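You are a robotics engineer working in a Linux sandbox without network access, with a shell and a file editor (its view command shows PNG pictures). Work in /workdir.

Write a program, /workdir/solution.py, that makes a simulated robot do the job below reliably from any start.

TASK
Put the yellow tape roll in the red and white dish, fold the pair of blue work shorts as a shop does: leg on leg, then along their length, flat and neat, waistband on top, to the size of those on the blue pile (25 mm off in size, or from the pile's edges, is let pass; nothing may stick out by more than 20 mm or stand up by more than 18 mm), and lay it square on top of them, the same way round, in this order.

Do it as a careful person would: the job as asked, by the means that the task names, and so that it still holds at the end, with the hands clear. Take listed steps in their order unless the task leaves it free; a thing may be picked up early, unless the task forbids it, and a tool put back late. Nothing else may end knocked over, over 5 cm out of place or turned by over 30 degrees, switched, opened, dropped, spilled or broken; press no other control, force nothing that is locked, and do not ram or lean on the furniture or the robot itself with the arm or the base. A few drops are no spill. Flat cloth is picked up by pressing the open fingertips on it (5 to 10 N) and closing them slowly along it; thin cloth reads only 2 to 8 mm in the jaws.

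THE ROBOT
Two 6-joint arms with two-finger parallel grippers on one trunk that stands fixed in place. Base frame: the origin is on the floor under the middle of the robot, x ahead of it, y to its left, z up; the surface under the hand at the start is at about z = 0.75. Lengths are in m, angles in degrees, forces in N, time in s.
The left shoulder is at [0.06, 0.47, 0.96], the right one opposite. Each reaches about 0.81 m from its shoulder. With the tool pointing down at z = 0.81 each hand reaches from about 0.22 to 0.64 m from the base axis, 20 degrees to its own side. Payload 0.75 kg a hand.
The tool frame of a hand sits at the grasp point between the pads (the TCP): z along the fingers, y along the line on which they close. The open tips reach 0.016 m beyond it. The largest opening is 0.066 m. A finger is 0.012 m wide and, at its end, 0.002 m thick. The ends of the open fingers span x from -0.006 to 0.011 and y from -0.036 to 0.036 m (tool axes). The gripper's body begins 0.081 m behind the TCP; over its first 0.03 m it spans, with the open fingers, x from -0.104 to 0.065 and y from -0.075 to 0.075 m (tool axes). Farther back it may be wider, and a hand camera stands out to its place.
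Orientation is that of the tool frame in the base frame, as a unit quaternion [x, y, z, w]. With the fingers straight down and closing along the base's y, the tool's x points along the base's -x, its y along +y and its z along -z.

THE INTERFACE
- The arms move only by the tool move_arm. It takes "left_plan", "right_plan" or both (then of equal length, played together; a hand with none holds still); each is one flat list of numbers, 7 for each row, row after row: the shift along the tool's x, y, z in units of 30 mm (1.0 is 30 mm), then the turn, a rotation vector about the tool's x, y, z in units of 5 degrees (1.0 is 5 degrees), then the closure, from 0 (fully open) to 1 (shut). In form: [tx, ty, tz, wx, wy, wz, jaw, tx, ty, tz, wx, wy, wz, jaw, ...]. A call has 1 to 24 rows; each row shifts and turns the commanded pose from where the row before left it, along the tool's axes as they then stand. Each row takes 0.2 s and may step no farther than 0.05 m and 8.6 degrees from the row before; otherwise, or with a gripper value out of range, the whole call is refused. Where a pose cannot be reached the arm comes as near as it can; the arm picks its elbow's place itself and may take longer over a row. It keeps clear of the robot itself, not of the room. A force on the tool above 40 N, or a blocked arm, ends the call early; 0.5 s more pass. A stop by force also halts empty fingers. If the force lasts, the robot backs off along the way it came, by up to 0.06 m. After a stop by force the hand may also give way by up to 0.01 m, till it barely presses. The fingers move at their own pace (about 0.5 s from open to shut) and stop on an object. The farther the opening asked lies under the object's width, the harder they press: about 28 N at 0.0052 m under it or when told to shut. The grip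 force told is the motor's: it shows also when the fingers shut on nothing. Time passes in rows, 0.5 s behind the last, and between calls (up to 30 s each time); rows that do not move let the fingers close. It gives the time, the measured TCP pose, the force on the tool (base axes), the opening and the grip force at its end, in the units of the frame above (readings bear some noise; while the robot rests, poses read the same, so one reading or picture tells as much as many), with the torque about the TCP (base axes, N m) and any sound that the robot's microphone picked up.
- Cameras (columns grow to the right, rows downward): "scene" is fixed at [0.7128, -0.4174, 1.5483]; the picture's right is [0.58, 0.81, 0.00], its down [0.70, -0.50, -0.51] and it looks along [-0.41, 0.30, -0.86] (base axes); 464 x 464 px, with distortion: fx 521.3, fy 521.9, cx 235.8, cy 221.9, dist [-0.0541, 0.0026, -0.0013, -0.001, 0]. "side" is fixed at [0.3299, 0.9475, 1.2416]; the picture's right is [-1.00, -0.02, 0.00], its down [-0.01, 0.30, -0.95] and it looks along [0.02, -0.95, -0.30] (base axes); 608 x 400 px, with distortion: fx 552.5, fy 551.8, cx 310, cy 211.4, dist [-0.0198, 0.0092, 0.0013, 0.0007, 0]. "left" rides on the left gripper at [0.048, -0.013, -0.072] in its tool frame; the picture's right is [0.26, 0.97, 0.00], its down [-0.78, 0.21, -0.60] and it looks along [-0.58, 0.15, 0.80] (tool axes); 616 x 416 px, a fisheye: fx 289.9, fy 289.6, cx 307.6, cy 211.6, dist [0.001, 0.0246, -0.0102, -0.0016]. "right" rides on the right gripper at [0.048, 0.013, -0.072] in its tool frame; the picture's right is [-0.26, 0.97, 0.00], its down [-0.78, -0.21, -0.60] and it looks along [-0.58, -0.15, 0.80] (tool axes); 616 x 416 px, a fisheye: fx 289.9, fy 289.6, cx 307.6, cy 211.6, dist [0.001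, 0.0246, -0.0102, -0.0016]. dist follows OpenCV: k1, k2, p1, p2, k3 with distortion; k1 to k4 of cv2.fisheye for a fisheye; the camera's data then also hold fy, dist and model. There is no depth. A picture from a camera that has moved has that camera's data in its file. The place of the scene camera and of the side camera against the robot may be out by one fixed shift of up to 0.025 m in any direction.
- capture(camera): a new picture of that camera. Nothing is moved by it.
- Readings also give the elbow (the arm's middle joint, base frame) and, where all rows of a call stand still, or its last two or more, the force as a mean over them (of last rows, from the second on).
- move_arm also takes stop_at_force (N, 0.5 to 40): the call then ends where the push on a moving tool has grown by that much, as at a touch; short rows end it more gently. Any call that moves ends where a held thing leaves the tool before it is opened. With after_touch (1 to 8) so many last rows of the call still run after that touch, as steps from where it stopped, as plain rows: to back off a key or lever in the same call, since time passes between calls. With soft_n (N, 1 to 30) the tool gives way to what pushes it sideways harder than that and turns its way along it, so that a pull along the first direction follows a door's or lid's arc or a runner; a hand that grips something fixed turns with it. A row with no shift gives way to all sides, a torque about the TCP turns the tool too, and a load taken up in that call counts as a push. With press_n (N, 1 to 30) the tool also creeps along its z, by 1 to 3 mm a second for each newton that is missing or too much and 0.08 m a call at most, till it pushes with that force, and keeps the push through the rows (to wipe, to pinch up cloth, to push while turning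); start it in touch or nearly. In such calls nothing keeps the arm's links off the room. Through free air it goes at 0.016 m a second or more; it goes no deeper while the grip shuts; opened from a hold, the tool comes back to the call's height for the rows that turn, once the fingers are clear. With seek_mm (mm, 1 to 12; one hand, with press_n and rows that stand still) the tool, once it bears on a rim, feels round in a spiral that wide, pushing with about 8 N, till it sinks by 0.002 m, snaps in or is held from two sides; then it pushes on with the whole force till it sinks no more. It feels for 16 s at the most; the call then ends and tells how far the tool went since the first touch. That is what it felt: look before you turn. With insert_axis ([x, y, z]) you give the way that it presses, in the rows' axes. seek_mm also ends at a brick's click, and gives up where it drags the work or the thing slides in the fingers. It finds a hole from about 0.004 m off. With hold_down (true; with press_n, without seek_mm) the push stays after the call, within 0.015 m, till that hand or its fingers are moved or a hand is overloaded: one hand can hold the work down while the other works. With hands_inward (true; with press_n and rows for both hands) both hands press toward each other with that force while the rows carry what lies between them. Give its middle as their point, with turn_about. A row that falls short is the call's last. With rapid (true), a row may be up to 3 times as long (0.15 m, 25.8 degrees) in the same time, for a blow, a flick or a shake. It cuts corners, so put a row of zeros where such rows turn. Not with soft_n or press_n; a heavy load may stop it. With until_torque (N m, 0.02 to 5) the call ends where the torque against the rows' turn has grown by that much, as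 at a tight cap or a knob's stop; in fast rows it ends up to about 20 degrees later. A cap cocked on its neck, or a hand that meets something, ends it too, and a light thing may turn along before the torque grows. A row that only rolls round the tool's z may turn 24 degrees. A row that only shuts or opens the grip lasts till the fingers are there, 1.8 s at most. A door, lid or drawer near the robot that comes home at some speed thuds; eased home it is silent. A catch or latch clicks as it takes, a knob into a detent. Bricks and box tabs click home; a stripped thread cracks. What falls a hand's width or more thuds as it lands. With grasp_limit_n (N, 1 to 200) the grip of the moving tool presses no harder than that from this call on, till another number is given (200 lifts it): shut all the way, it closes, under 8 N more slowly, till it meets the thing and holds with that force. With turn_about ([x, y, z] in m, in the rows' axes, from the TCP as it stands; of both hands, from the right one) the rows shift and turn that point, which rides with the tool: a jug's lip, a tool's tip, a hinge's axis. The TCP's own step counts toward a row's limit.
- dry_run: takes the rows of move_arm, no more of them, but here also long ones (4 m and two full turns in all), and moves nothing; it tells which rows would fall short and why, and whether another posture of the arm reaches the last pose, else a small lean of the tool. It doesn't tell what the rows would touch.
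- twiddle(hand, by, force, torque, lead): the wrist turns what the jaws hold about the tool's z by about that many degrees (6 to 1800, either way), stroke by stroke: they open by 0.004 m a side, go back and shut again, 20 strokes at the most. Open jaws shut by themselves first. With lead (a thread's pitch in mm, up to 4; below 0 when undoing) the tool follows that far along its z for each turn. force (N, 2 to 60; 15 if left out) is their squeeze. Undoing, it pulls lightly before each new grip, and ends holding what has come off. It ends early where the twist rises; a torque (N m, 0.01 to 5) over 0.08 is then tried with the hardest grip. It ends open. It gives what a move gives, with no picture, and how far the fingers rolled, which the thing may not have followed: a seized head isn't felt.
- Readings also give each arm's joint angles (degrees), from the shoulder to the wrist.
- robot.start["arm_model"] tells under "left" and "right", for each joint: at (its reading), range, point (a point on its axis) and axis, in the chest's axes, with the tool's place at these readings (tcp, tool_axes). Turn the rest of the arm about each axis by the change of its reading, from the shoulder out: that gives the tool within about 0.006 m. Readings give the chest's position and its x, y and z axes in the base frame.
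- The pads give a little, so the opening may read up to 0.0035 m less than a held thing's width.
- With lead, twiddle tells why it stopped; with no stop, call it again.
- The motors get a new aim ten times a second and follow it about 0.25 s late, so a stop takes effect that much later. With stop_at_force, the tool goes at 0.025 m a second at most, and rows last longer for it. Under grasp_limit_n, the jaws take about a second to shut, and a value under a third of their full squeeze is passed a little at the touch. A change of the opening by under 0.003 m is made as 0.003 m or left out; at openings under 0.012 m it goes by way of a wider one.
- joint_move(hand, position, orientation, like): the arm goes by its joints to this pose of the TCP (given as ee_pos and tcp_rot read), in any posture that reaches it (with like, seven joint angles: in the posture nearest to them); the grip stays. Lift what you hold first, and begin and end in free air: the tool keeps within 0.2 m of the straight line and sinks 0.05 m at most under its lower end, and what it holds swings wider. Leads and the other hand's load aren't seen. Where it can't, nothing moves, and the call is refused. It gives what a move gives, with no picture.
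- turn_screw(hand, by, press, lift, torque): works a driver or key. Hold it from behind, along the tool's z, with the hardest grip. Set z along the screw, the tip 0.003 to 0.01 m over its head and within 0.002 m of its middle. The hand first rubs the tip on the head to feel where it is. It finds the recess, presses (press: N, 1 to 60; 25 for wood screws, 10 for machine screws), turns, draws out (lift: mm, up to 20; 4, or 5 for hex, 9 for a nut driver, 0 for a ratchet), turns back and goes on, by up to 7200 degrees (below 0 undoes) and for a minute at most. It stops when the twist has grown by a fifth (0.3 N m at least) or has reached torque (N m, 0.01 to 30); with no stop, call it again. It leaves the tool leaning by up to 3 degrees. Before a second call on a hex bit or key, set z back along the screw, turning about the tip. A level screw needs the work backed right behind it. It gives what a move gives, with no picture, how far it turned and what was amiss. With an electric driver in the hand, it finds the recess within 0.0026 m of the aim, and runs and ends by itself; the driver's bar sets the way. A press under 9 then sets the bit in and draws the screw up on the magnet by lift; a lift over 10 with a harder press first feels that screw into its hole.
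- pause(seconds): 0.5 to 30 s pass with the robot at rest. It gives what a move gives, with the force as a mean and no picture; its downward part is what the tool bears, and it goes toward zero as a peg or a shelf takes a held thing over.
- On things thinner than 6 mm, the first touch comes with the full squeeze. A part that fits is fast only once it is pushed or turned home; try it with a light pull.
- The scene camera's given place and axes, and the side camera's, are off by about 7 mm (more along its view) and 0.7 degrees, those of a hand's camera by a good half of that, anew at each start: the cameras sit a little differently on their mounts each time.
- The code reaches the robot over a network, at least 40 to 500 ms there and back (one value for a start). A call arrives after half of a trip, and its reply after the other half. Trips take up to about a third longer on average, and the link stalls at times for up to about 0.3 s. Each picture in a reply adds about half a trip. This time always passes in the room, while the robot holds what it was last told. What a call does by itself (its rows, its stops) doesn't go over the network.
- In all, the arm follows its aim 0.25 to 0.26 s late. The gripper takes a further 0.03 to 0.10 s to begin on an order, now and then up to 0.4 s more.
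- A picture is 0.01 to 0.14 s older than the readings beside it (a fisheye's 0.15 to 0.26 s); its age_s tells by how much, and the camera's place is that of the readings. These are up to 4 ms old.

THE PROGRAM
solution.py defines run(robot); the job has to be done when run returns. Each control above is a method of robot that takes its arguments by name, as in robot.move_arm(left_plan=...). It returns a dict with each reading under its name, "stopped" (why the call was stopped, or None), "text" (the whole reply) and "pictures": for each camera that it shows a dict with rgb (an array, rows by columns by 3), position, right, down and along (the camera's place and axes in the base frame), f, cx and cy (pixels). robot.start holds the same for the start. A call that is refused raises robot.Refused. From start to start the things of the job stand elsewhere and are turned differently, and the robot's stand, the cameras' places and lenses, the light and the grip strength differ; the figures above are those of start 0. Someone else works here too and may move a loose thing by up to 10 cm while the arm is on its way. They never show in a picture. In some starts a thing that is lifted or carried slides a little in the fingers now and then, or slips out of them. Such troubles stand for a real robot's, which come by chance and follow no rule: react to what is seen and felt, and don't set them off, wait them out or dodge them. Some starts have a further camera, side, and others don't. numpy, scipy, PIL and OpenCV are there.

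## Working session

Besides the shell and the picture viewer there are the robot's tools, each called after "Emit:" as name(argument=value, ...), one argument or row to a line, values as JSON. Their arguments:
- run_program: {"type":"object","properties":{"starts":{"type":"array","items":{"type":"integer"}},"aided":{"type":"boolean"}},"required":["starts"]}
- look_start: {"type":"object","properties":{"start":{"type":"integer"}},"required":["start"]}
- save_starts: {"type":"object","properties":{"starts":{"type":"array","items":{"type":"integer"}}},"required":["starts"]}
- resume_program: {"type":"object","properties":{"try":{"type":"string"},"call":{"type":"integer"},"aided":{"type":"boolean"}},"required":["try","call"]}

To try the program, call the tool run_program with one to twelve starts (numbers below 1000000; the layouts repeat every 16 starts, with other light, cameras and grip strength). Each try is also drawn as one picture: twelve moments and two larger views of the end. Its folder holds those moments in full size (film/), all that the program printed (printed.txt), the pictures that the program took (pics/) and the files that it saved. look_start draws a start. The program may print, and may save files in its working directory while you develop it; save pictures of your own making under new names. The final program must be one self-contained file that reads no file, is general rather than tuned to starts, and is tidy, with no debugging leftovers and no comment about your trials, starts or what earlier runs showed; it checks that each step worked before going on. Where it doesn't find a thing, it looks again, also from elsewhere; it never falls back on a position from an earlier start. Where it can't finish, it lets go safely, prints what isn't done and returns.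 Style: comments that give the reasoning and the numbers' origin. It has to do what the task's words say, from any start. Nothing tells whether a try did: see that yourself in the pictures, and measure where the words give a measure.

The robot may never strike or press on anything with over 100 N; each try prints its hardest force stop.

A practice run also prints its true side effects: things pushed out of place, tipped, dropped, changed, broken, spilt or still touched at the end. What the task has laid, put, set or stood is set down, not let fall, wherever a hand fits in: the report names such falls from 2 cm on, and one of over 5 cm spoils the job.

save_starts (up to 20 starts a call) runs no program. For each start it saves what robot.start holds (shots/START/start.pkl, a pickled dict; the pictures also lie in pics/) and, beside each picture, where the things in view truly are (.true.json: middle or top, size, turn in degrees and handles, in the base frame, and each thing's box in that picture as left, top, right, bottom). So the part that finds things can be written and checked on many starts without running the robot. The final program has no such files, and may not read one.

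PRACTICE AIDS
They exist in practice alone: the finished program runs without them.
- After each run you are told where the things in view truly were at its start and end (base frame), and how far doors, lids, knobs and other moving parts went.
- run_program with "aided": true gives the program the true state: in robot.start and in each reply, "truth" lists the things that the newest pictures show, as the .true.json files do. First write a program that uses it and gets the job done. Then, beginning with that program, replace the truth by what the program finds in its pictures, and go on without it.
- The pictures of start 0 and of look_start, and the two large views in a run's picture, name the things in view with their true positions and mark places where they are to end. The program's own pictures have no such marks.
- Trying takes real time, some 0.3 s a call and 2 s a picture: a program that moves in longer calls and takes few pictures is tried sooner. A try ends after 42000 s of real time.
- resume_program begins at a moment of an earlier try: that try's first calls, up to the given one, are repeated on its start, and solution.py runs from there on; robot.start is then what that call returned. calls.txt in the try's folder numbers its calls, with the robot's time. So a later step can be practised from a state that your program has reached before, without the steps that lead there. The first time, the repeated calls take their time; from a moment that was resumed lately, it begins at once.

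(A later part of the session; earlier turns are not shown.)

```bash
cd /workdir; wc -l src/*.py; cat src/a_base.py src/c_arms.py
```

```text
  176 src/a_base.py
  277 src/b_vision.py
  221 src/c_arms.py
  123 src/d_tape.py
  246 src/e_fold.py
   94 src/f_pile.py
   33 src/g_run.py
 1170 total
"""Put the tape roll in the dish, fold the shorts and lay them on the pile.

Lengths are in m and angles in degrees; headings count from the base's x toward its y.
"""
import re

import cv2
import numpy as np
from scipy.optimize import least_squares
from scipy.spatial.transform import Rotation

HANDS = ('left', 'right')
SHOULDER = {'left': np.array([0.06, 0.47, 0.96]), 'right': np.array([0.06, -0.47, 0.96])}
TABLE = 0.75
OPEN = 0.066         # largest opening
TIP = 0.016          # the fingertips reach this far beyond the TCP
WRIST = 0.2          # from the wrist's axis to the TCP
REACH = 0.582        # shoulder to wrist; the links add up to 0.606, the rest keeps the elbow bent
UP = np.array([0.0, 0.0, 1.0])


class Failed(Exception):
    """A step did not work, even when it was tried again."""


# ---------------------------------------------------------------- geometry

def unit(heading):
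    return np.array([np.cos(np.radians(heading)), np.sin(np.radians(heading))])


def heading_of(vector):
    return np.degrees(np.arctan2(vector[1], vector[0]))


def wrap(angle):
    return (angle + 180) % 360 - 180


def turned(points, angle):
    c, s = unit(angle)
    return np.asarray(points, float) @ np.array([[c, s], [-s, c]])


def xyz(xy, z=0.0):
    return np.array([xy[0], xy[1], z])


def rotation(vector):
    return Rotation.from_rotvec(vector).as_matrix()


def leaning(lean, toward):
    """The rotation that swings downward fingers by `lean` toward a heading."""
    return rotation(xyz(unit(toward - 90)) * np.radians(lean))


def tool(yaw, lean=0.0, toward=None):
    """Fingers down, the camera looking toward `yaw` and the jaws closing across that heading."""
    down = rotation(UP * np.radians(yaw)) @ np.diag([-1.0, 1.0, -1.0])
    return leaning(lean, yaw if toward is None else toward) @ down


def in_reach(hand, position, axes, reach=REACH):
    return np.linalg.norm(position - WRIST * axes[:, 2] - SHOULDER[hand]) <= reach


def reaching(hand, position, axes, toward=None, reach=REACH):
    """The pose with the fingers leaning, away from the shoulder if not told, just as far as the reach needs."""
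    position = np.array(position, float)
    toward = heading_of(position - SHOULDER[hand]) if toward is None else toward
    for lean in range(65):
        leant = leaning(lean, toward) @ axes
        if in_reach(hand, position, leant, reach):
            break
    return position, leant


def tips_at(point, axes, side=0.0):
    """The pose that puts the fingertips on a point; their middle lies 3 mm along the tool's x."""
    return point - axes @ [0.003, side, TIP], axes


def raised(pose, height):
    return pose[0] + height * UP, pose[1]


def trailing(axis, step, length):
    """The heading of a cloth's axis after its front was drawn by a step: it swings into line like a trailer."""
    way = heading_of(step)
    lag = np.tan(np.radians(wrap(way - axis)) / 2) * np.exp(-np.linalg.norm(step) / length)
    return way - 2 * np.degrees(np.arctan(lag))


class Frame:
    """A place and a heading on the table."""

    def __init__(self, origin, angle):
        self.origin = np.array(origin[:2], float)
        self.angle = float(angle)

    def to_base(self, points):
        return self.origin + turned(points, self.angle)

    def to_own(self, points):
        return turned(np.asarray(points, float) - self.origin, -self.angle)

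    def at(self, u, v, z):
        return xyz(self.to_base([u, v]), z)


class Shape:
    """An outline, counter-clockwise in its own frame, and the heights of its bottom and top."""

    def __init__(self, corners, bottom, top):
        self.corners = np.array(corners, float)
        self.heights = (bottom, top)
        sides = np.diff(self.corners, axis=0)
        self.lengths = np.linalg.norm(sides, axis=1)
        self.along = sides / self.lengths[:, None]
        self.normals = turned(self.along, -90)

    def nearest(self, points, normals):
        """For each edge point: the nearest side that faces its way, and the distance to it."""
        offsets = points[:, None] - self.corners[:-1]
        run = np.clip((offsets * self.along).sum(2), 0, self.lengths)
        distance = np.linalg.norm(offsets - run[..., None] * self.along, axis=2)
        distance[normals @ self.normals.T < 0.6] = 1.0
        return distance.argmin(1), distance.min(1)

    def coverage(self, points, within=0.012):
        """The length of outline that has edge points near it."""
        marks = np.concatenate([start + np.arange(0.005, length, 0.01)[:, None] * along
                                for start, length, along in zip(self.corners, self.lengths, self.along)])
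        if not len(points):
            return 0.0
        return 0.01 * np.sum(np.linalg.norm(marks[:, None] - points, axis=2).min(1) < within)


# ---------------------------------------------------------------- the things' shapes
# The outlines were traced in the hand cameras' pictures. In the shorts' frame u runs from the
# middle of the hem to the waistband and v to the left of that.

LENGTH = 0.48
HEM = 0.317          # half width at the hem
WAIST = 0.194        # half width at the waistband
CROSS = 0.202        # the cross fold's u: it leaves the waist half as long as the pile, 0.278
SIDE = np.array([(0, HEM), (0.168, 0.299), (0.188, 0.283), (0.215, 0.283), (0.28, 0.268),
                 (0.34, 0.247), (0.40, 0.217), (0.44, 0.195), (LENGTH, WAIST)])
INSEAM = np.array([(0.188, 0), (0.181, 0.010), (0.165, 0.018), (0, 0.036)])
RIGHT_HALF = np.vstack([INSEAM, SIDE, [(LENGTH, 0)]]) * [1, -1]
SHORTS = Shape(np.vstack([RIGHT_HALF, RIGHT_HALF[-2::-1] * [1, -1]]), 0.752, 0.754)
LOWER_HALF = Shape(np.vstack([[(0, -0.1)], SIDE * [1, -1], [(LENGTH, -0.08)]]), 0.752, 0.754)
STRIP = Shape(np.vstack([RIGHT_HALF, RIGHT_HALF[:1]]), 0.752, 0.758)
# The two corners that are picked up, each with its origin in the corner.
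HEM_CORNER = Shape([(0.07, -0.0075), (0, 0), (0, -0.05)], 0.752, 0.754)
WAIST_CORNER = Shape([(0, -0.08), (0, 0), (-0.04, 0.001), (-0.08, 0.023), (-0.14, 0.053)], 0.752, 0.758)
# Folded, the origin is where the two folds meet; u runs to the waistband, the notch is at -v.
FOLDED = np.array([(0, 0), (0, -0.285), (0.034, -0.299), (0.202, -0.317), (0.202, -0.215),
                   (0.238, -0.195), (0.278, -0.194), (0.278, 0), (0, 0)])
PILE_TOP = 0.782
PILE = Shape([(0.006, -0.004), (-0.006, -0.274), (0.005, -0.286), (0.04, -0.297), (0.175, -0.306),
              (0.197, -0.286), (0.197, -0.212), (0.22, -0.201), (0.267, -0.196), (0.272, -0.003),
              (0.006, -0.004)], 0.754, 0.778)
PILE_CORNER = Shape([(0.16, -0.006), (0.006, -0.006), (0.003, -0.12)], 0.754, 0.78)
HEAP = Shape(FOLDED, 0.756, 0.79)   # the pile with the new pair on it
# The sides that stay on the table while the folded pair is drawn by its corner.
TRAILING_SIDES = Shape(np.vstack([[(0, -0.2)], FOLDED[1:-2], [(0.278, -0.05)]]), 0.753, 0.762)

TAPE_RADII = (0.017, 0.031)
TAPE_HEIGHT = 0.019
DISH_RADIUS = 0.06
DISH_RIM = 0.785
DISH_FLOOR = 0.758


# ---------------------------------------------------------------- the arms

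STICKING = np.radians(0.9)   # friction keeps the shoulder this far behind its aim
STICKING_TORQUE = 2.4        # N m, which is what that much lag presses with
CLOTH_GRIP = 24              # N; asked for by force, since thin cloth leaves the jaws no way to go


def turn_between(start, end):
    """The rotation vector, in the first tool's axes, that leads to the second."""
    return Rotation.from_matrix(start.T @ end).as_rotvec()


def upper_arm_angle(hand, position, axes):
    wrist = position - WRIST * axes[:, 2] - SHOULDER[hand]
    distance = np.linalg.norm(wrist)
    return np.degrees(np.arcsin(wrist[2] / distance) + np.arccos(min(distance / 0.606, 1)))


def shoulder_lag(hand, position):
    """How far the TCP would rise if the shoulder rose by its lag."""
    offset = position - SHOULDER[hand]
    return STICKING * np.cross(xyz(unit(heading_of(offset) - 90)), offset)


class Arms:
    """Takes the hands to poses (position, axes) and takes pictures.

    A hand truly stands turned by several degrees from its reading, enough to lift one open finger
    8 mm off the table. Fits to the shorts measure that twist; all poses given here allow for it.
    """

    def __init__(self, robot):
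        self.robot = robot
        self.reading = robot.start
        self.aim = {hand: self.told(hand) for hand in HANDS}
        self.lead = dict.fromkeys(HANDS, 0.0)   # how many shoulder lags the command lies above the aim
        self.opening = dict.fromkeys(HANDS, OPEN)
        self.twists = {hand: [(SHOULDER[hand], np.zeros(3), np.radians([4.0, 4.0, 4.0]))] for hand in HANDS}
        self.mounts = {hand: [] for hand in HANDS}
        self.scene_error = (np.zeros(6), np.r_[np.radians([0.8] * 3), [0.015] * 3])
        for hand in HANDS:
            if hand in robot.start['pictures']:
                self.hand_view(hand, robot.start['pictures'][hand])

    def told(self, hand):
        return (np.array(self.reading[hand + '_ee_pos']),
                Rotation.from_quat(self.reading[hand + '_tcp_rot']).as_matrix())

    def twist(self, hand, position):
        """The twist expected at a place and its doubt; it drifts by some 4 degrees a metre."""
        weights = np.array([1 / (doubt ** 2 + np.radians(4 * np.linalg.norm(position - place)) ** 2)
                            for place, _, doubt in self.twists[hand]])
        twist = (weights * [twist for _, twist, _ in self.twists[hand]]).sum(0) / weights.sum(0)
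        return twist, np.hypot(weights.max(0) ** -0.5, np.radians(0.5))

    def pose(self, hand):
        position, axes = self.told(hand)
        return position, rotation(self.twist(hand, position)[0]) @ axes

    def place(self, hand):
        return self.told(hand)[0]

    def width(self, hand):
        return self.reading[hand + '_gripper_width']

    def holds(self, hand, least=0.0008):
        return self.width(hand) > least and self.reading[hand + '_grip_force'] > 2

    def hand_view(self, hand, picture):
        pose, mounts = self.told(hand), self.mounts[hand]
        twist, doubt = self.twist(hand, pose[0])
        view = View(hand, picture, np.r_[twist, 0, 0, 0], np.r_[doubt, [0.003] * 3], pose, self.width(hand))
        if self.width(hand) > 0.06 and len(mounts) < 3:
            mount = mount_error(view, pose, self.width(hand))
            mounts.extend([] if mount is None else [mount])
        if mounts:
            view.told += pose[1] @ np.median(mounts, 0)
        return view

    def look(self, camera):
        picture = self.robot.capture(camera=camera)['pictures'][camera]
        return self.hand_view(camera, picture) if camera in HANDS else View(camera, picture, *self.scene_error)

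    def learn(self, view):
        """Keep what a fit has shown about a camera."""
        if view.camera in HANDS:
            self.twists[view.camera].append((view.pivot, view.error[:3], view.doubt[:3]))
        else:
            self.scene_error = (view.error, np.hypot(view.doubt, np.r_[np.radians([0.1] * 3), [0.001] * 3]))

    def correct_aim(self, hand, share, turn_share=0.0):
        """Count the next rows from a share of the way to where the hand is, to make up for what it lacks."""
        (position, axes), (told, told_axes) = self.aim[hand], self.told(hand)
        self.aim[hand] = (position + share * (told - position),
                          axes @ rotation(turn_share * turn_between(axes, told_axes)))

    def send(self, rows, **options):
        """Play the rows. If a stop or a row out of reach ends that early, give that row's index."""
        for first in range(0, len(next(iter(rows.values()))), 24):
            plans = {hand + '_plan': np.ravel(own[first:first + 24]).tolist() for hand, own in rows.items()}
            self.reading = self.robot.move_arm(**plans, **options)
            ending = self.reading['stopped'] or next((text for name, text in self.reading.items() if 'out of reach' in name), '')
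            for hand in rows:
                if ending:
                    self.aim[hand] = self.told(hand)
                if self.reading['stopped']:   # the robot counts on from where it stopped
                    self.lead[hand] = 0.0
                elif 'press_n' in options:    # its command has crept on under the surface
                    self.correct_aim(hand, UP)
                    lever = np.linalg.norm((self.place(hand) - SHOULDER[hand])[:2])
                    self.lead[hand] = -1 - options['press_n'] * lever / STICKING_TORQUE
            if ending:
                row = re.search(r'row (\d+)', ending)
                return first + (int(row.group(1)) - 1 if row else 0)
        return None

    def step_to(self, hand, position, axes, pressing):
        """Move the aim to a pose; give the shift, the turn and the axes that the command starts from."""
        axes = rotation(-self.twist(hand, position)[0]) @ axes
        start, start_axes = self.aim[hand]
        shift = position - start
        if pressing:
            shift[2] = 0
        else:
            rise = upper_arm_angle(hand, position, axes) - upper_arm_angle(hand, start, start_axes)
            lead = np.clip(np.clip(self.lead[hand], -1, 1) + rise / 0.4, -1, 1)
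            shift += lead * shoulder_lag(hand, position) - self.lead[hand] * shoulder_lag(hand, start)
            self.lead[hand] = lead
        self.aim[hand] = (position, axes)
        return shift, turn_between(start_axes, axes), start_axes

    def by_way_of(self, stage):
        """The stage, after one halfway to it if a wrist would swing out of reach in between."""
        halfway = {hand: ((self.aim[hand][0] + position) / 2, axes @ rotation(turn_between(axes, self.aim[hand][1]) / 2))
                   for hand, (position, axes) in stage.items()}
        if all(in_reach(hand, *pose, REACH + 0.008) for hand, pose in halfway.items()):
            return [stage]
        return [{hand: reaching(hand, *pose) for hand, pose in halfway.items()}, stage]

    def rows_to(self, stage, speed, pressing):
        steps = {hand: self.step_to(hand, *pose, pressing) for hand, pose in stage.items()}
        # A row takes 0.2 s and may turn by 8.6 degrees; its units are 30 mm and 5 degrees.
        count = int(np.ceil(max(max(np.linalg.norm(shift) / (0.2 * speed), np.degrees(np.linalg.norm(turn)) / 8.4, 1)
                                for shift, turn, _ in steps.values())))
        return [{hand: [*shift / count @ axes @ rotation(turn * row / count) / 0.03,
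                        *np.degrees(turn) / count / 5, 1 - self.opening[hand] / OPEN]
                 for hand, (shift, turn, axes) in steps.items()} for row in range(count)]

    def move(self, ways, speed=0.24, openings=None, touching=False, **options):
        """Take hands through their lists of poses, in step. It ends early at a force, or if a grip is lost."""
        self.opening.update(openings or {})
        pressing = 'press_n' in options
        stages = [{hand: way[min(index, len(way) - 1)] for hand, way in ways.items()}
                  for index in range(max(map(len, ways.values())))]
        for attempt in range(1, 5):
            rows = [(index, row) for index, stage in enumerate(stages) for part in self.by_way_of(stage)
                    for row in self.rows_to(part, speed, pressing)]
            last = self.send({hand: [row[hand] for _, row in rows] for hand in ways}, **options)
            if last is None:
                break
            stopped = self.reading['stopped']
            if stopped and not ('held thing' in stopped and all(self.holds(hand) for hand in ways if not self.opening[hand])):
                return
            if last == len(rows) - 1:
                return
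            stages = stages[rows[last + 1][0]:]
            if not stopped and len(stages) > 1:   # a pose on the way may lean farther
                stages[0] = {hand: reaching(hand, *pose, reach=REACH - 0.01 * attempt) for hand, pose in stages[0].items()}
        if not (touching or pressing):
            for hand in ways:
                self.correct_aim(hand, 0.6, 0.15)

    def settle(self, poses, within=0.004):
        """Make up for what the hands still lack of these poses."""
        for _ in range(2):
            off = [hand for hand in poses if np.linalg.norm(self.place(hand) - poses[hand][0]) > within]
            if not off:
                return
            for hand in off:
                self.correct_aim(hand, 1.0)
            self.move({hand: [poses[hand]] for hand in off})

    def grip(self, openings, rows=1, **options):
        """Change the openings in so many even steps, with the hands at rest."""
        plans = {hand: [[0] * 6 + [1 - step / OPEN] for step in np.linspace(self.opening[hand], opening, rows + 1)[1:]]
                 for hand, opening in openings.items()}
        self.opening.update(openings)
        return self.send(plans, **options)

    def shut(self, hands, rows=1, **options):
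        """Shut the fingers; a call can end before they are there."""
        for _ in range(3):
            if self.grip(dict.fromkeys(hands, 0.0), rows, **options) is None and max(map(self.width, hands)) < 0.02:
                return
            rows = 1

    def touch(self, poses, force, **options):
        """Come straight down on these poses and creep on till the fingertips bear with that force."""
        self.settle({hand: raised(pose, 0.016) for hand, pose in poses.items()}, 0.005)
        self.move({hand: [pose] for hand, pose in poses.items()}, speed=0.12, touching=True)
        for _ in range(5):
            before = {hand: self.place(hand)[2] for hand in poses}
            self.grip({hand: self.opening[hand] for hand in poses}, 4, press_n=force, **options)
            # A joint that sticks in mid-air stands still too, so the height has to be right as well.
            if all(before[hand] - 0.004 < self.place(hand)[2] < poses[hand][0][2] + 0.009 for hand in poses):
                return

    def approach(self, poses, opening):
        self.move({hand: [raised(pose, 0.06), raised(pose, 0.016)] for hand, pose in poses.items()},
                  openings=dict.fromkeys(poses, opening))

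    def pinch(self, poses, opening, force, rows):
        """Gather flat cloth into a ridge under each of these poses."""
        self.approach(poses, opening)
        self.touch(poses, force)
        self.shut(poses, rows, press_n=force)
        self.shut(poses, grasp_limit_n=CLOTH_GRIP)

    def lift(self, hands, height):
        self.move({hand: [reaching(hand, *raised(self.pose(hand), height))] for hand in hands}, speed=0.16)
```

```bash
cd /workdir; cat src/e_fold.py
```

```text
# ---------------------------------------------------------------- leg on leg
# The left leg goes onto the right one, which gives the pile's way round. Cloth stays flat where it
# is pulled and rucks where it is pushed, so the shorts are first drawn round by their left side
# till both hands can reach the right side, where that has to be laid.

CLOTH = TABLE + 0.002
HEM_OPENING = 0.046
HEM_FINGER = np.array([0.016, -0.008])   # the outer finger's place in the hem's corner
HEM_CLOSING = -65                        # and the heading from it to the inner finger
SCOOP_LEAN, SCOOP_TOWARD = 52, -57
SCOOP_DEPTH, SCOOP_RETREAT = 0.024, 0.014
NECK_GOAL = np.array([0.41, 0.32])
SWEEP_RISE = 0.008
FACING = {'left': -90, 'right': 90}      # jaws along the seam, turned so that no wrist meets its stop


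def holds_cloth(arms, hands, least=0.0008):
    return all(arms.holds(hand, least) for hand in hands)


def check_grips(arms, hands):
    if not holds_cloth(arms, hands):
        raise Failed('the shorts slipped out of the fingers')


def find_corner(arms, hand, shape, guess, viewpoint):
    """Measure a corner from close by with the hand that is to take it."""
    for height in (0.0, 0.05, 0.1):
        position, axes = viewpoint(guess)
        arms.move({hand: [reaching(hand, position + height * UP, axes)]}, openings={hand: OPEN})
        views = [arms.look(hand)]
        corner, seen = fit_shape(views, shape, search_shape(views, shape, guess, 0.04, 20), first=0.015)
        if seen > 0.6 * shape.lengths.sum():
            return corner
    raise Failed('a corner of the shorts is not to be seen')


def draw_hem_in(arms, shorts):
    """Slide the left hem toward the middle, into the right hand's reach; say where its corner may be."""
    way = [tips_at(shorts.at(u, v, CLOTH), tool(shorts.angle + yaw))
           for u, v, yaw in ((0.049, 0.242, -90), (0.06, 0.13, -80), (0.095, 0.024, -68))]
    arms.approach({'left': way[0]}, 0.053)
    arms.touch({'left': way[0]}, 4)
    arms.move({'left': way[1:]}, speed=0.12, press_n=4)
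    arms.move({'left': [raised(way[-1], 0.1)]})
    return Frame(shorts.to_base((0.006, 0.078)), shorts.angle + 33)


def scoop_pose(corner, inside):
    """The hand leaning sideways, its lower fingertip on the table `inside` of the waist's side."""
    toward = corner.angle + SCOOP_TOWARD
    return tips_at(corner.at(-0.026, -inside, TABLE), tool(toward + 90, SCOOP_LEAN, toward), OPEN / 2 + 0.001)


def take_waist(arms, corner):
    """Slide one finger under the waist's corner; a pinch would leave a lasting crease in the band.

    Gives the place of the grip in the shorts' frame.
    """
    for attempt in range(3):
        corner = find_corner(arms, 'left', WAIST_CORNER, corner, lambda at: raised(scoop_pose(at, -0.03), 0.09))
        depth = SCOOP_DEPTH + 0.006 * attempt
        start, end = scoop_pose(corner, -0.018), scoop_pose(corner, depth)
        push = dict(insert_axis=(-UP @ start[1]).tolist())
        arms.move({'left': [raised(start, 0.016)]})
        arms.touch({'left': start}, 3 + attempt, **push)
        # Friction on the table holds the soft arm back by some 12 mm.
        arms.move({'left': [scoop_pose(corner, depth + 0.012)]}, speed=0.05, press_n=3 + attempt, **push)
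        inside = depth + (corner.to_own(end[0][:2]) - corner.to_own(arms.place('left')[:2]))[1]
        # Closing, the lower finger goes forward too and would ruck the band, so the hand gives way.
        back = xyz(-SCOOP_RETREAT * (attempt == 0) * unit(corner.angle + SCOOP_TOWARD))
        arms.move({'left': [(arms.place('left') + back, end[1])]}, openings={'left': 0.0}, touching=True)
        arms.shut(['left'], grasp_limit_n=CLOTH_GRIP)
        arms.lift(['left'], 0.03)
        if holds_cloth(arms, ['left']):
            return np.array([LENGTH - 0.026, WAIST - inside + 0.004])
        arms.move({'left': [raised(start, 0.03)]}, openings={'left': OPEN})
    raise Failed('the waist would not be picked up')


def hem_pose(corner):
    point = corner.at(*HEM_FINGER + HEM_OPENING / 2 * unit(HEM_CLOSING), CLOTH)
    yaw = corner.angle + HEM_CLOSING + 90
    # It leans only about the line on which the jaws close, so that both fingers bear alike.
    return tips_at(point, reaching('right', point + TIP * UP, tool(yaw), yaw)[1])


def take_hem(arms, corner):
    """Pinch the hem's corner; give the place of the grip in the shorts' frame."""
    for attempt in range(3):
        corner = find_corner(arms, 'right', HEM_CORNER, corner, lambda at: raised(hem_pose(at), 0.1))
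        arms.pinch({'right': hem_pose(corner)}, HEM_OPENING, 7 + attempt, 2)
        arms.lift(['right'], 0.03)
        if holds_cloth(arms, ['right']):
            # The leg hangs from where the inner finger came down.
            return (0, HEM) + HEM_FINGER + HEM_OPENING * unit(HEM_CLOSING)
        arms.grip({'right': HEM_OPENING})
    raise Failed('the hem would not be picked up')


def flap_point(shorts, grip, angle, tautness=1.0, base=0.77):
    """Where a grip on the left half is when that stands at an angle from the table."""
    across, height = tautness * grip[1] * unit(angle)
    return shorts.at(grip[0], across, base + height)


def draw_round(arms, shorts, grips):
    """Lift the left half and draw the waist to the left; the right half swings after it. Give its frame."""
    neck = shorts.to_base((LENGTH, 0))
    hem_yaw = heading_of(-arms.pose('right')[1][:, 0])
    arms.move({'right': [reaching('right', xyz(arms.place('right'), 0.86), tool(hem_yaw))]}, speed=0.16)
    ways = {hand: [] for hand in HANDS}
    for share in (0.1, 0.25, 0.5, 0.75, 1.0):
        step = share * (NECK_GOAL - neck)
        # The right half trails from the neck along a line 29 degrees off the middle seam.
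        angle = trailing(shorts.angle + 29, step, 0.42) - 29
        moved = Frame(neck + step - LENGTH * unit(angle), angle)
        toward = angle + SCOOP_TOWARD - 18 * share
        ways['left'].append((flap_point(moved, grips['left'], 32), tool(toward + 90, SCOOP_LEAN + (22 - SCOOP_LEAN) * share, toward)))
        ways['right'].append(reaching('right', flap_point(moved, grips['right'], 60 + 25 * share, 0.95),
                                      tool(hem_yaw + 15 * share)))
    arms.move(ways, speed=0.16)
    check_grips(arms, HANDS)
    found, seen = fit_shape([arms.look('scene')], LOWER_HALF, moved, slack=(0.03, 5))
    return found if seen > 0.25 else moved


def lay_flap(arms, shorts, grips):
    """Take the left half over the middle seam, a little slack, and lay it on the right one."""
    ways = {hand: [] for hand in HANDS}
    for angle, tautness, base in ((95, 0.9, 0.77), (130, 0.88, 0.77), (160, 0.93, 0.77), (180, 1.02, 0.79)):
        left, right = (flap_point(shorts, grips[hand], angle, tautness, base) for hand in HANDS)
        # The waist's edge has to end up pointing outward, so that hand leans back as far as it can.
        leans = [tool(shorts.angle, lean, shorts.angle + 90) for lean in range(min(25, angle - 90), -1, -1)]
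        upright = reaching('left', left, tool(shorts.angle))[1]
        ways['left'].append((left, next((axes for axes in leans if in_reach('left', left, axes)), upright)))
        ways['right'].append(reaching('right', right, tool(shorts.angle - (90 + HEM_CLOSING) * (angle / 90 - 1))))
    arms.move(ways, speed=0.16)
    check_grips(arms, HANDS)
    arms.settle({hand: ways[hand][-1] for hand in HANDS}, 0.007)
    arms.grip({'left': 0.026, 'right': HEM_OPENING})
    clear = left + xyz(0.045 * unit(shorts.angle - 90), 0.004)
    arms.move({'left': [reaching('left', clear + height * UP, tool(shorts.angle)) for height in (0, 0.07)],
               'right': [raised(ways['right'][-1], height) for height in (0.03, 0.07)]}, speed=0.15)


def stroke_outward(arms, shorts, stations):
    """Brush outward just over the cloth; that unrolls an edge which stayed turned up, and drags nothing."""
    def pose(hand, inside, height):
        u = stations[hand]
        return reaching(hand, shorts.at(u, inside - np.interp(u, *SIDE.T), height), tool(shorts.angle + FACING[hand]))

    starts = {hand: pose(hand, 0.15, CLOTH + TIP + 0.003) for hand in stations}
    arms.approach(starts, 0.04)
    arms.touch(starts, 2)
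    heights = {hand: arms.place(hand)[2] + SWEEP_RISE for hand in stations}
    for inside in (0.15, 0.115, 0.075, 0.035, -0.005):
        arms.move({hand: [pose(hand, inside, heights[hand])] for hand in stations}, speed=0.12)
    arms.move({hand: [pose(hand, 0.015, heights[hand] + 0.06)] for hand in stations})


def find_strip(arms, guess):
    for height in (1.05, 1.12):
        arms.move({hand: [reaching(hand, guess.at(u, v, height), tool(guess.angle + FACING[hand]))]
                   for hand, u, v in (('left', 0.36, -0.03), ('right', 0.04, -0.26))}, openings=dict.fromkeys(HANDS, OPEN))
        views = [arms.look(camera) for camera in HANDS + ('scene',)]
        strip, seen = fit_shape(views, STRIP, search_shape(views, STRIP, guess, 0.06, 10))
        if seen > 0.7:
            return strip
    raise Failed('the legs do not lie on each other')


def fold_leg_on_leg(arms, shorts):
    hem_corner = draw_hem_in(arms, shorts)
    # The slide draws the waist's corner some 20 mm toward the hem.
    grips = {'left': take_waist(arms, Frame(shorts.to_base((LENGTH - 0.02, WAIST)), shorts.angle + 5)),
             'right': take_hem(arms, hem_corner)}
    shorts = draw_round(arms, shorts, grips)
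    lay_flap(arms, shorts, grips)
    stroke_outward(arms, shorts, {'left': 0.31, 'right': 0.05})
    arms.move({'left': [PILE_VIEW]}, openings={'left': OPEN})   # out of the other hand's way
    stroke_outward(arms, shorts, {'right': 0.17})
    return shorts


# ---------------------------------------------------------------- along their length
# Both hands pinch the line of the fold and lift it till both ends hang. Laid down backward, the
# legs go under and the waistband lies on top.

FOLD_GRIPS = {'left': -0.04, 'right': -0.25}   # v of each grip
FOUR_SHEETS = 0.0055                           # doubled in the jaws they read 6 mm or more, two of them under 5
LAID = Frame((0.46, 0.31), -48)                # as near to the pile as the right hand can lay it
LAY_DOWN = ((0.27, 1.04), (0.22, 0.99), (0.15, 0.94), (0.025, 0.815), (0.0, 0.795))   # u and z of the grips


def fold_axes(hand, angle):
    """The jaws across the fold. The hands face each other and lean apart, which leaves 40 mm between them."""
    return tool(angle + FACING[hand], 12)


def fold_poses(frame, u, height):
    return {hand: reaching(hand, frame.at(u, v, height), fold_axes(hand, frame.angle)) for hand, v in FOLD_GRIPS.items()}


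def pinch_fold(arms, strip):
    points = {hand: strip.at(CROSS, v, CLOTH + 0.003) for hand, v in FOLD_GRIPS.items()}
    # A pressing hand creeps away from its shoulder by about 6 mm.
    poses = {hand: tips_at(point + xyz(0.006 * unit(heading_of(SHOULDER[hand] - point))), fold_axes(hand, strip.angle))
             for hand, point in points.items()}
    for force in (8, 10, 12):
        arms.pinch(poses, OPEN, force, 3)
        arms.lift(poses, 0.03)
        poses = {hand: pose for hand, pose in poses.items() if not holds_cloth(arms, [hand], FOUR_SHEETS)}
        if not poses:
            return
        if force < 12:
            arms.move({hand: [raised(pose, 0.01)] for hand, pose in poses.items()})
            arms.grip(dict.fromkeys(poses, OPEN))
    check_grips(arms, HANDS)


def check_fold(arms):
    for spot in ((0.42, -0.10, 1.05), (0.34, -0.16, 1.1)):
        arms.move({'right': [reaching('right', spot, tool(90))]}, openings={'right': OPEN})
        views = [arms.look('right'), arms.look('scene')]
        if fit_shape(views, TRAILING_SIDES, search_shape(views, TRAILING_SIDES, LAID, 0.06, 15))[1] > 0.2:
            return
    raise Failed('the second fold did not come to lie flat')


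def fold_along_length(arms, strip):
    """Ends with the left hand still holding the corner where the two folds meet."""
    pinch_fold(arms, strip)
    top = LAY_DOWN[0][1]
    lifted, hung = strip.to_base((CROSS + 0.09, 0)), LAID.to_base((LAY_DOWN[0][0], 0))
    arms.move({hand: [pose] for hand, pose in fold_poses(strip, CROSS + 0.04, 0.92).items()}, speed=0.18)
    stages = [fold_poses(Frame(lifted + share * (hung - lifted), strip.angle + share * (LAID.angle - strip.angle)), 0, top)
              for share in np.linspace(0, 1, 5)]
    arms.move({hand: [stage[hand] for stage in stages] for hand in HANDS}, speed=0.18)
    stages = [fold_poses(LAID, u, height) for u, height in LAY_DOWN[1:]]
    arms.move({hand: [stage[hand] for stage in stages] for hand in HANDS}, speed=0.16)
    check_grips(arms, HANDS)
    arms.grip({'right': 0.033})
    arms.move({'right': [fold_poses(LAID, u, height)['right'] for u, height in ((-0.01, 0.835), (0.03, 0.93))]})
    check_fold(arms)
```

```bash
cd /workdir; cat src/f_pile.py src/g_run.py dev/g5.py
```

```text
# ---------------------------------------------------------------- onto the pile
# Only the left hand gets to the pile. Hanging from one hand the shorts would fall into pleats, so
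# they are drawn there by their lifted corner and steered like a trailer.

TOW_POINT = np.array([0.021, -0.038])   # the grip in the folded shorts' frame; the jaws hold 21 mm upright
TOW_AXIS = 132       # the heading from the shorts' middle to the grip: drawn along it they don't turn
TOW_LENGTH = 0.16    # and the distance between the two
TOW_HEIGHT = 0.855   # lifts their front well over the pile's edge
SET_HEIGHT = PILE_TOP + 0.04
RUN_IN = 0.34        # two tow lengths, which leave a tenth of an error in the first heading
# Where the cloth stands highest: along the cross fold and at both ends of the waistband. Each pat
# has its u and v, its yaw, its opening and the thickness of the cloth there, pressed flat.
PATS = ((0.022, -0.05, 0, 0.06, 0.005), (0.018, -0.045, 0, 0.026, 0.005), (0.018, -0.14, 0, 0.06, 0.005),
        (0.018, -0.235, 0, 0.06, 0.004), (0.248, -0.182, -90, 0.026, 0.0), (0.255, -0.032, 0, 0.04, 0.0))


def towed(angle, places):
    """The shorts' heading at each place of the grip."""
    angles = [angle]
    for step in np.diff(places, axis=0):
        angles.append(trailing(angles[-1] + TOW_AXIS, step, TOW_LENGTH) - TOW_AXIS)
    return np.array(angles)


def tow_plan(grip, angle, pile):
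    """Places of the grip, and the shorts' headings there, on a way that ends square on the pile.

    It has two straight legs. On the long last one the shorts swing into line whatever went before.
    """
    end = pile.to_base(TOW_POINT)
    bends = [end - RUN_IN * unit(pile.angle + TOW_AXIS + lag) for lag in np.arange(0, 35, 0.25)]
    bend = min(bends, key=lambda bend: abs(wrap(towed(angle, [grip, bend, end])[-1] - pile.angle)))
    places = np.vstack([np.linspace(grip, bend, 7)[:-1], np.linspace(bend, end, 15)])
    return places, towed(angle, places)


def tow_pose(place, angle, height):
    return reaching('left', xyz(place, height), tool(angle - 90))


def follow_pile(arms, pile):
    """The cloth can drag the pile's top pair along; measure its corner, which lies just ahead of the hand."""
    views = [arms.look('left')]
    corner, seen = fit_shape(views, PILE_CORNER, search_shape(views, PILE_CORNER, pile, 0.05, 4), (0.03, 2), 0.012)
    if seen < 0.12:
        return pile
    # Across its line of sight the camera is surer than along it.
    return Frame(pile.to_base(pile.to_own(corner.origin) * (0.8, 0.5)), pile.angle)


def draw_onto_pile(arms, pile):
    """Gives the pile's frame as it was last seen."""
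    places, angles = tow_plan(arms.place('left')[:2], LAID.angle, pile)
    heights = np.interp(range(len(places)), [len(places) - 4, len(places) - 1], [TOW_HEIGHT, SET_HEIGHT])
    poses = [tow_pose(*step) for step in zip(places, angles, heights)]
    for leg in (poses[:7], poses[7:-1]):
        arms.move({'left': leg}, speed=0.15)
        check_grips(arms, ['left'])
    pile = follow_pile(arms, pile)
    end = tow_pose(pile.to_base(TOW_POINT), pile.angle, SET_HEIGHT)
    arms.move({'left': [end]}, speed=0.1)
    arms.settle({'left': end}, 0.003)
    arms.grip({'left': 0.033})
    arms.move({'left': [tow_pose(pile.to_base(TOW_POINT + (back, 0)), pile.angle, SET_HEIGHT + rise)
                        for back, rise in ((-0.01, 0.045), (0.0, 0.065))]})
    return pile


def pat(arms, pile, u, v, yaw, opening, thickness):
    """Press the cloth down with both fingertips; stroking it would pull the layers apart."""
    pose = reaching('left', *tips_at(pile.at(u, v, PILE_TOP + thickness), tool(pile.angle + yaw)))
    arms.move({'left': [raised(pose, 0.06)]}, openings={'left': opening})
    arms.move({'left': [raised(pose, 0.02), pose]}, speed=0.08, touching=True)
    arms.grip({'left': opening}, 2)
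    arms.move({'left': [raised(pose, 0.06)]})


def check_pile(arms, pile):
    """Seen from above, the heap has to show the pile's outline and no cloth far outside it."""
    arms.move({'left': [(pile.at(0.14, -0.05, 1.1), tool(pile.angle - 90))]}, openings={'left': OPEN})
    view = arms.look('left')
    _, seen = fit_shape([view], HEAP, pile, slack=(0.01, 2))
    points = pile.to_own(Border(view, HEAP).points())
    points = points[np.linalg.norm(points - FOLDED.mean(0), axis=1) < 0.4]
    outside = [-cv2.pointPolygonTest(FOLDED.astype(np.float32), tuple(point), True) for point in points]
    if seen < 0.4 or np.percentile(outside, 97) > 0.025:
        raise Failed('cloth shows beyond the edges of the pile')


def lay_on_pile(arms, pile):
    pile = draw_onto_pile(arms, pile)
    for where in PATS:
        pat(arms, pile, *where)
    check_pile(arms, pile)
# ---------------------------------------------------------------- the job

def let_go(arms):
    """Set down whatever is held and take the hands clear."""
    for hand in HANDS:
        if arms.holds(hand):
            low = reaching(hand, xyz(arms.place(hand), TAPE_GRIP + TIP), arms.pose(hand)[1])
            arms.move({hand: [low]}, touching=True, stop_at_force=15)
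            arms.grip({hand: 0.033})
    for hand in HANDS:
        arms.lift([hand], max(0.0, 0.95 - arms.place(hand)[2]))


def run(robot):
    arms = Arms(robot)
    to_do = ['putting the tape roll in the dish', 'folding the shorts leg on leg',
             'folding them along their length', 'laying them square on the pile']
    try:
        survey(arms, PILE_VIEW[0], (0.38, -0.36, 1.1))
        put_tape_in_dish(arms)
        to_do.pop(0)
        shorts = fold_leg_on_leg(arms, survey(arms, (0.4, 0.22, 1.1), (0.4, -0.22, 1.1)))
        pile = find_pile(arms)
        strip = find_strip(arms, shorts)
        to_do.pop(0)
        fold_along_length(arms, strip)
        to_do.pop(0)
        lay_on_pile(arms, pile)
    except (Failed, robot.Refused) as trouble:
        print(f'Not done: {"; ".join(to_do)}. Reason: {trouble}.')
        let_go(arms)
    else:
        print('The tape roll is in the dish and the shorts lie folded on the pile.')

def _after(name, tag, *cams):
    fn = globals()[name]
    def wrapped(arms, *a, **k):
        r = fn(arms, *a, **k); dbg('==', name, *([r] if isinstance(r, np.ndarray) else [r.origin, r.angle] if isinstance(r, Frame) else [])); snap(arms, tag, *cams); return r
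    globals()[name] = wrapped
_after('lay_flap', 'released', 'left')
_after('follow_pile', 'followed')
_after('draw_onto_pile', 'placed', 'right')
_after('pat', 'pat', 'right')
_run = run
def _body(robot):
    try: _run(robot)
    finally: dbg('mounts', {h: np.round(np.array(m) * 1000, 1).tolist() for h, m in _ARMS[-1].mounts.items()})
run = _wrap_run(_body)
```

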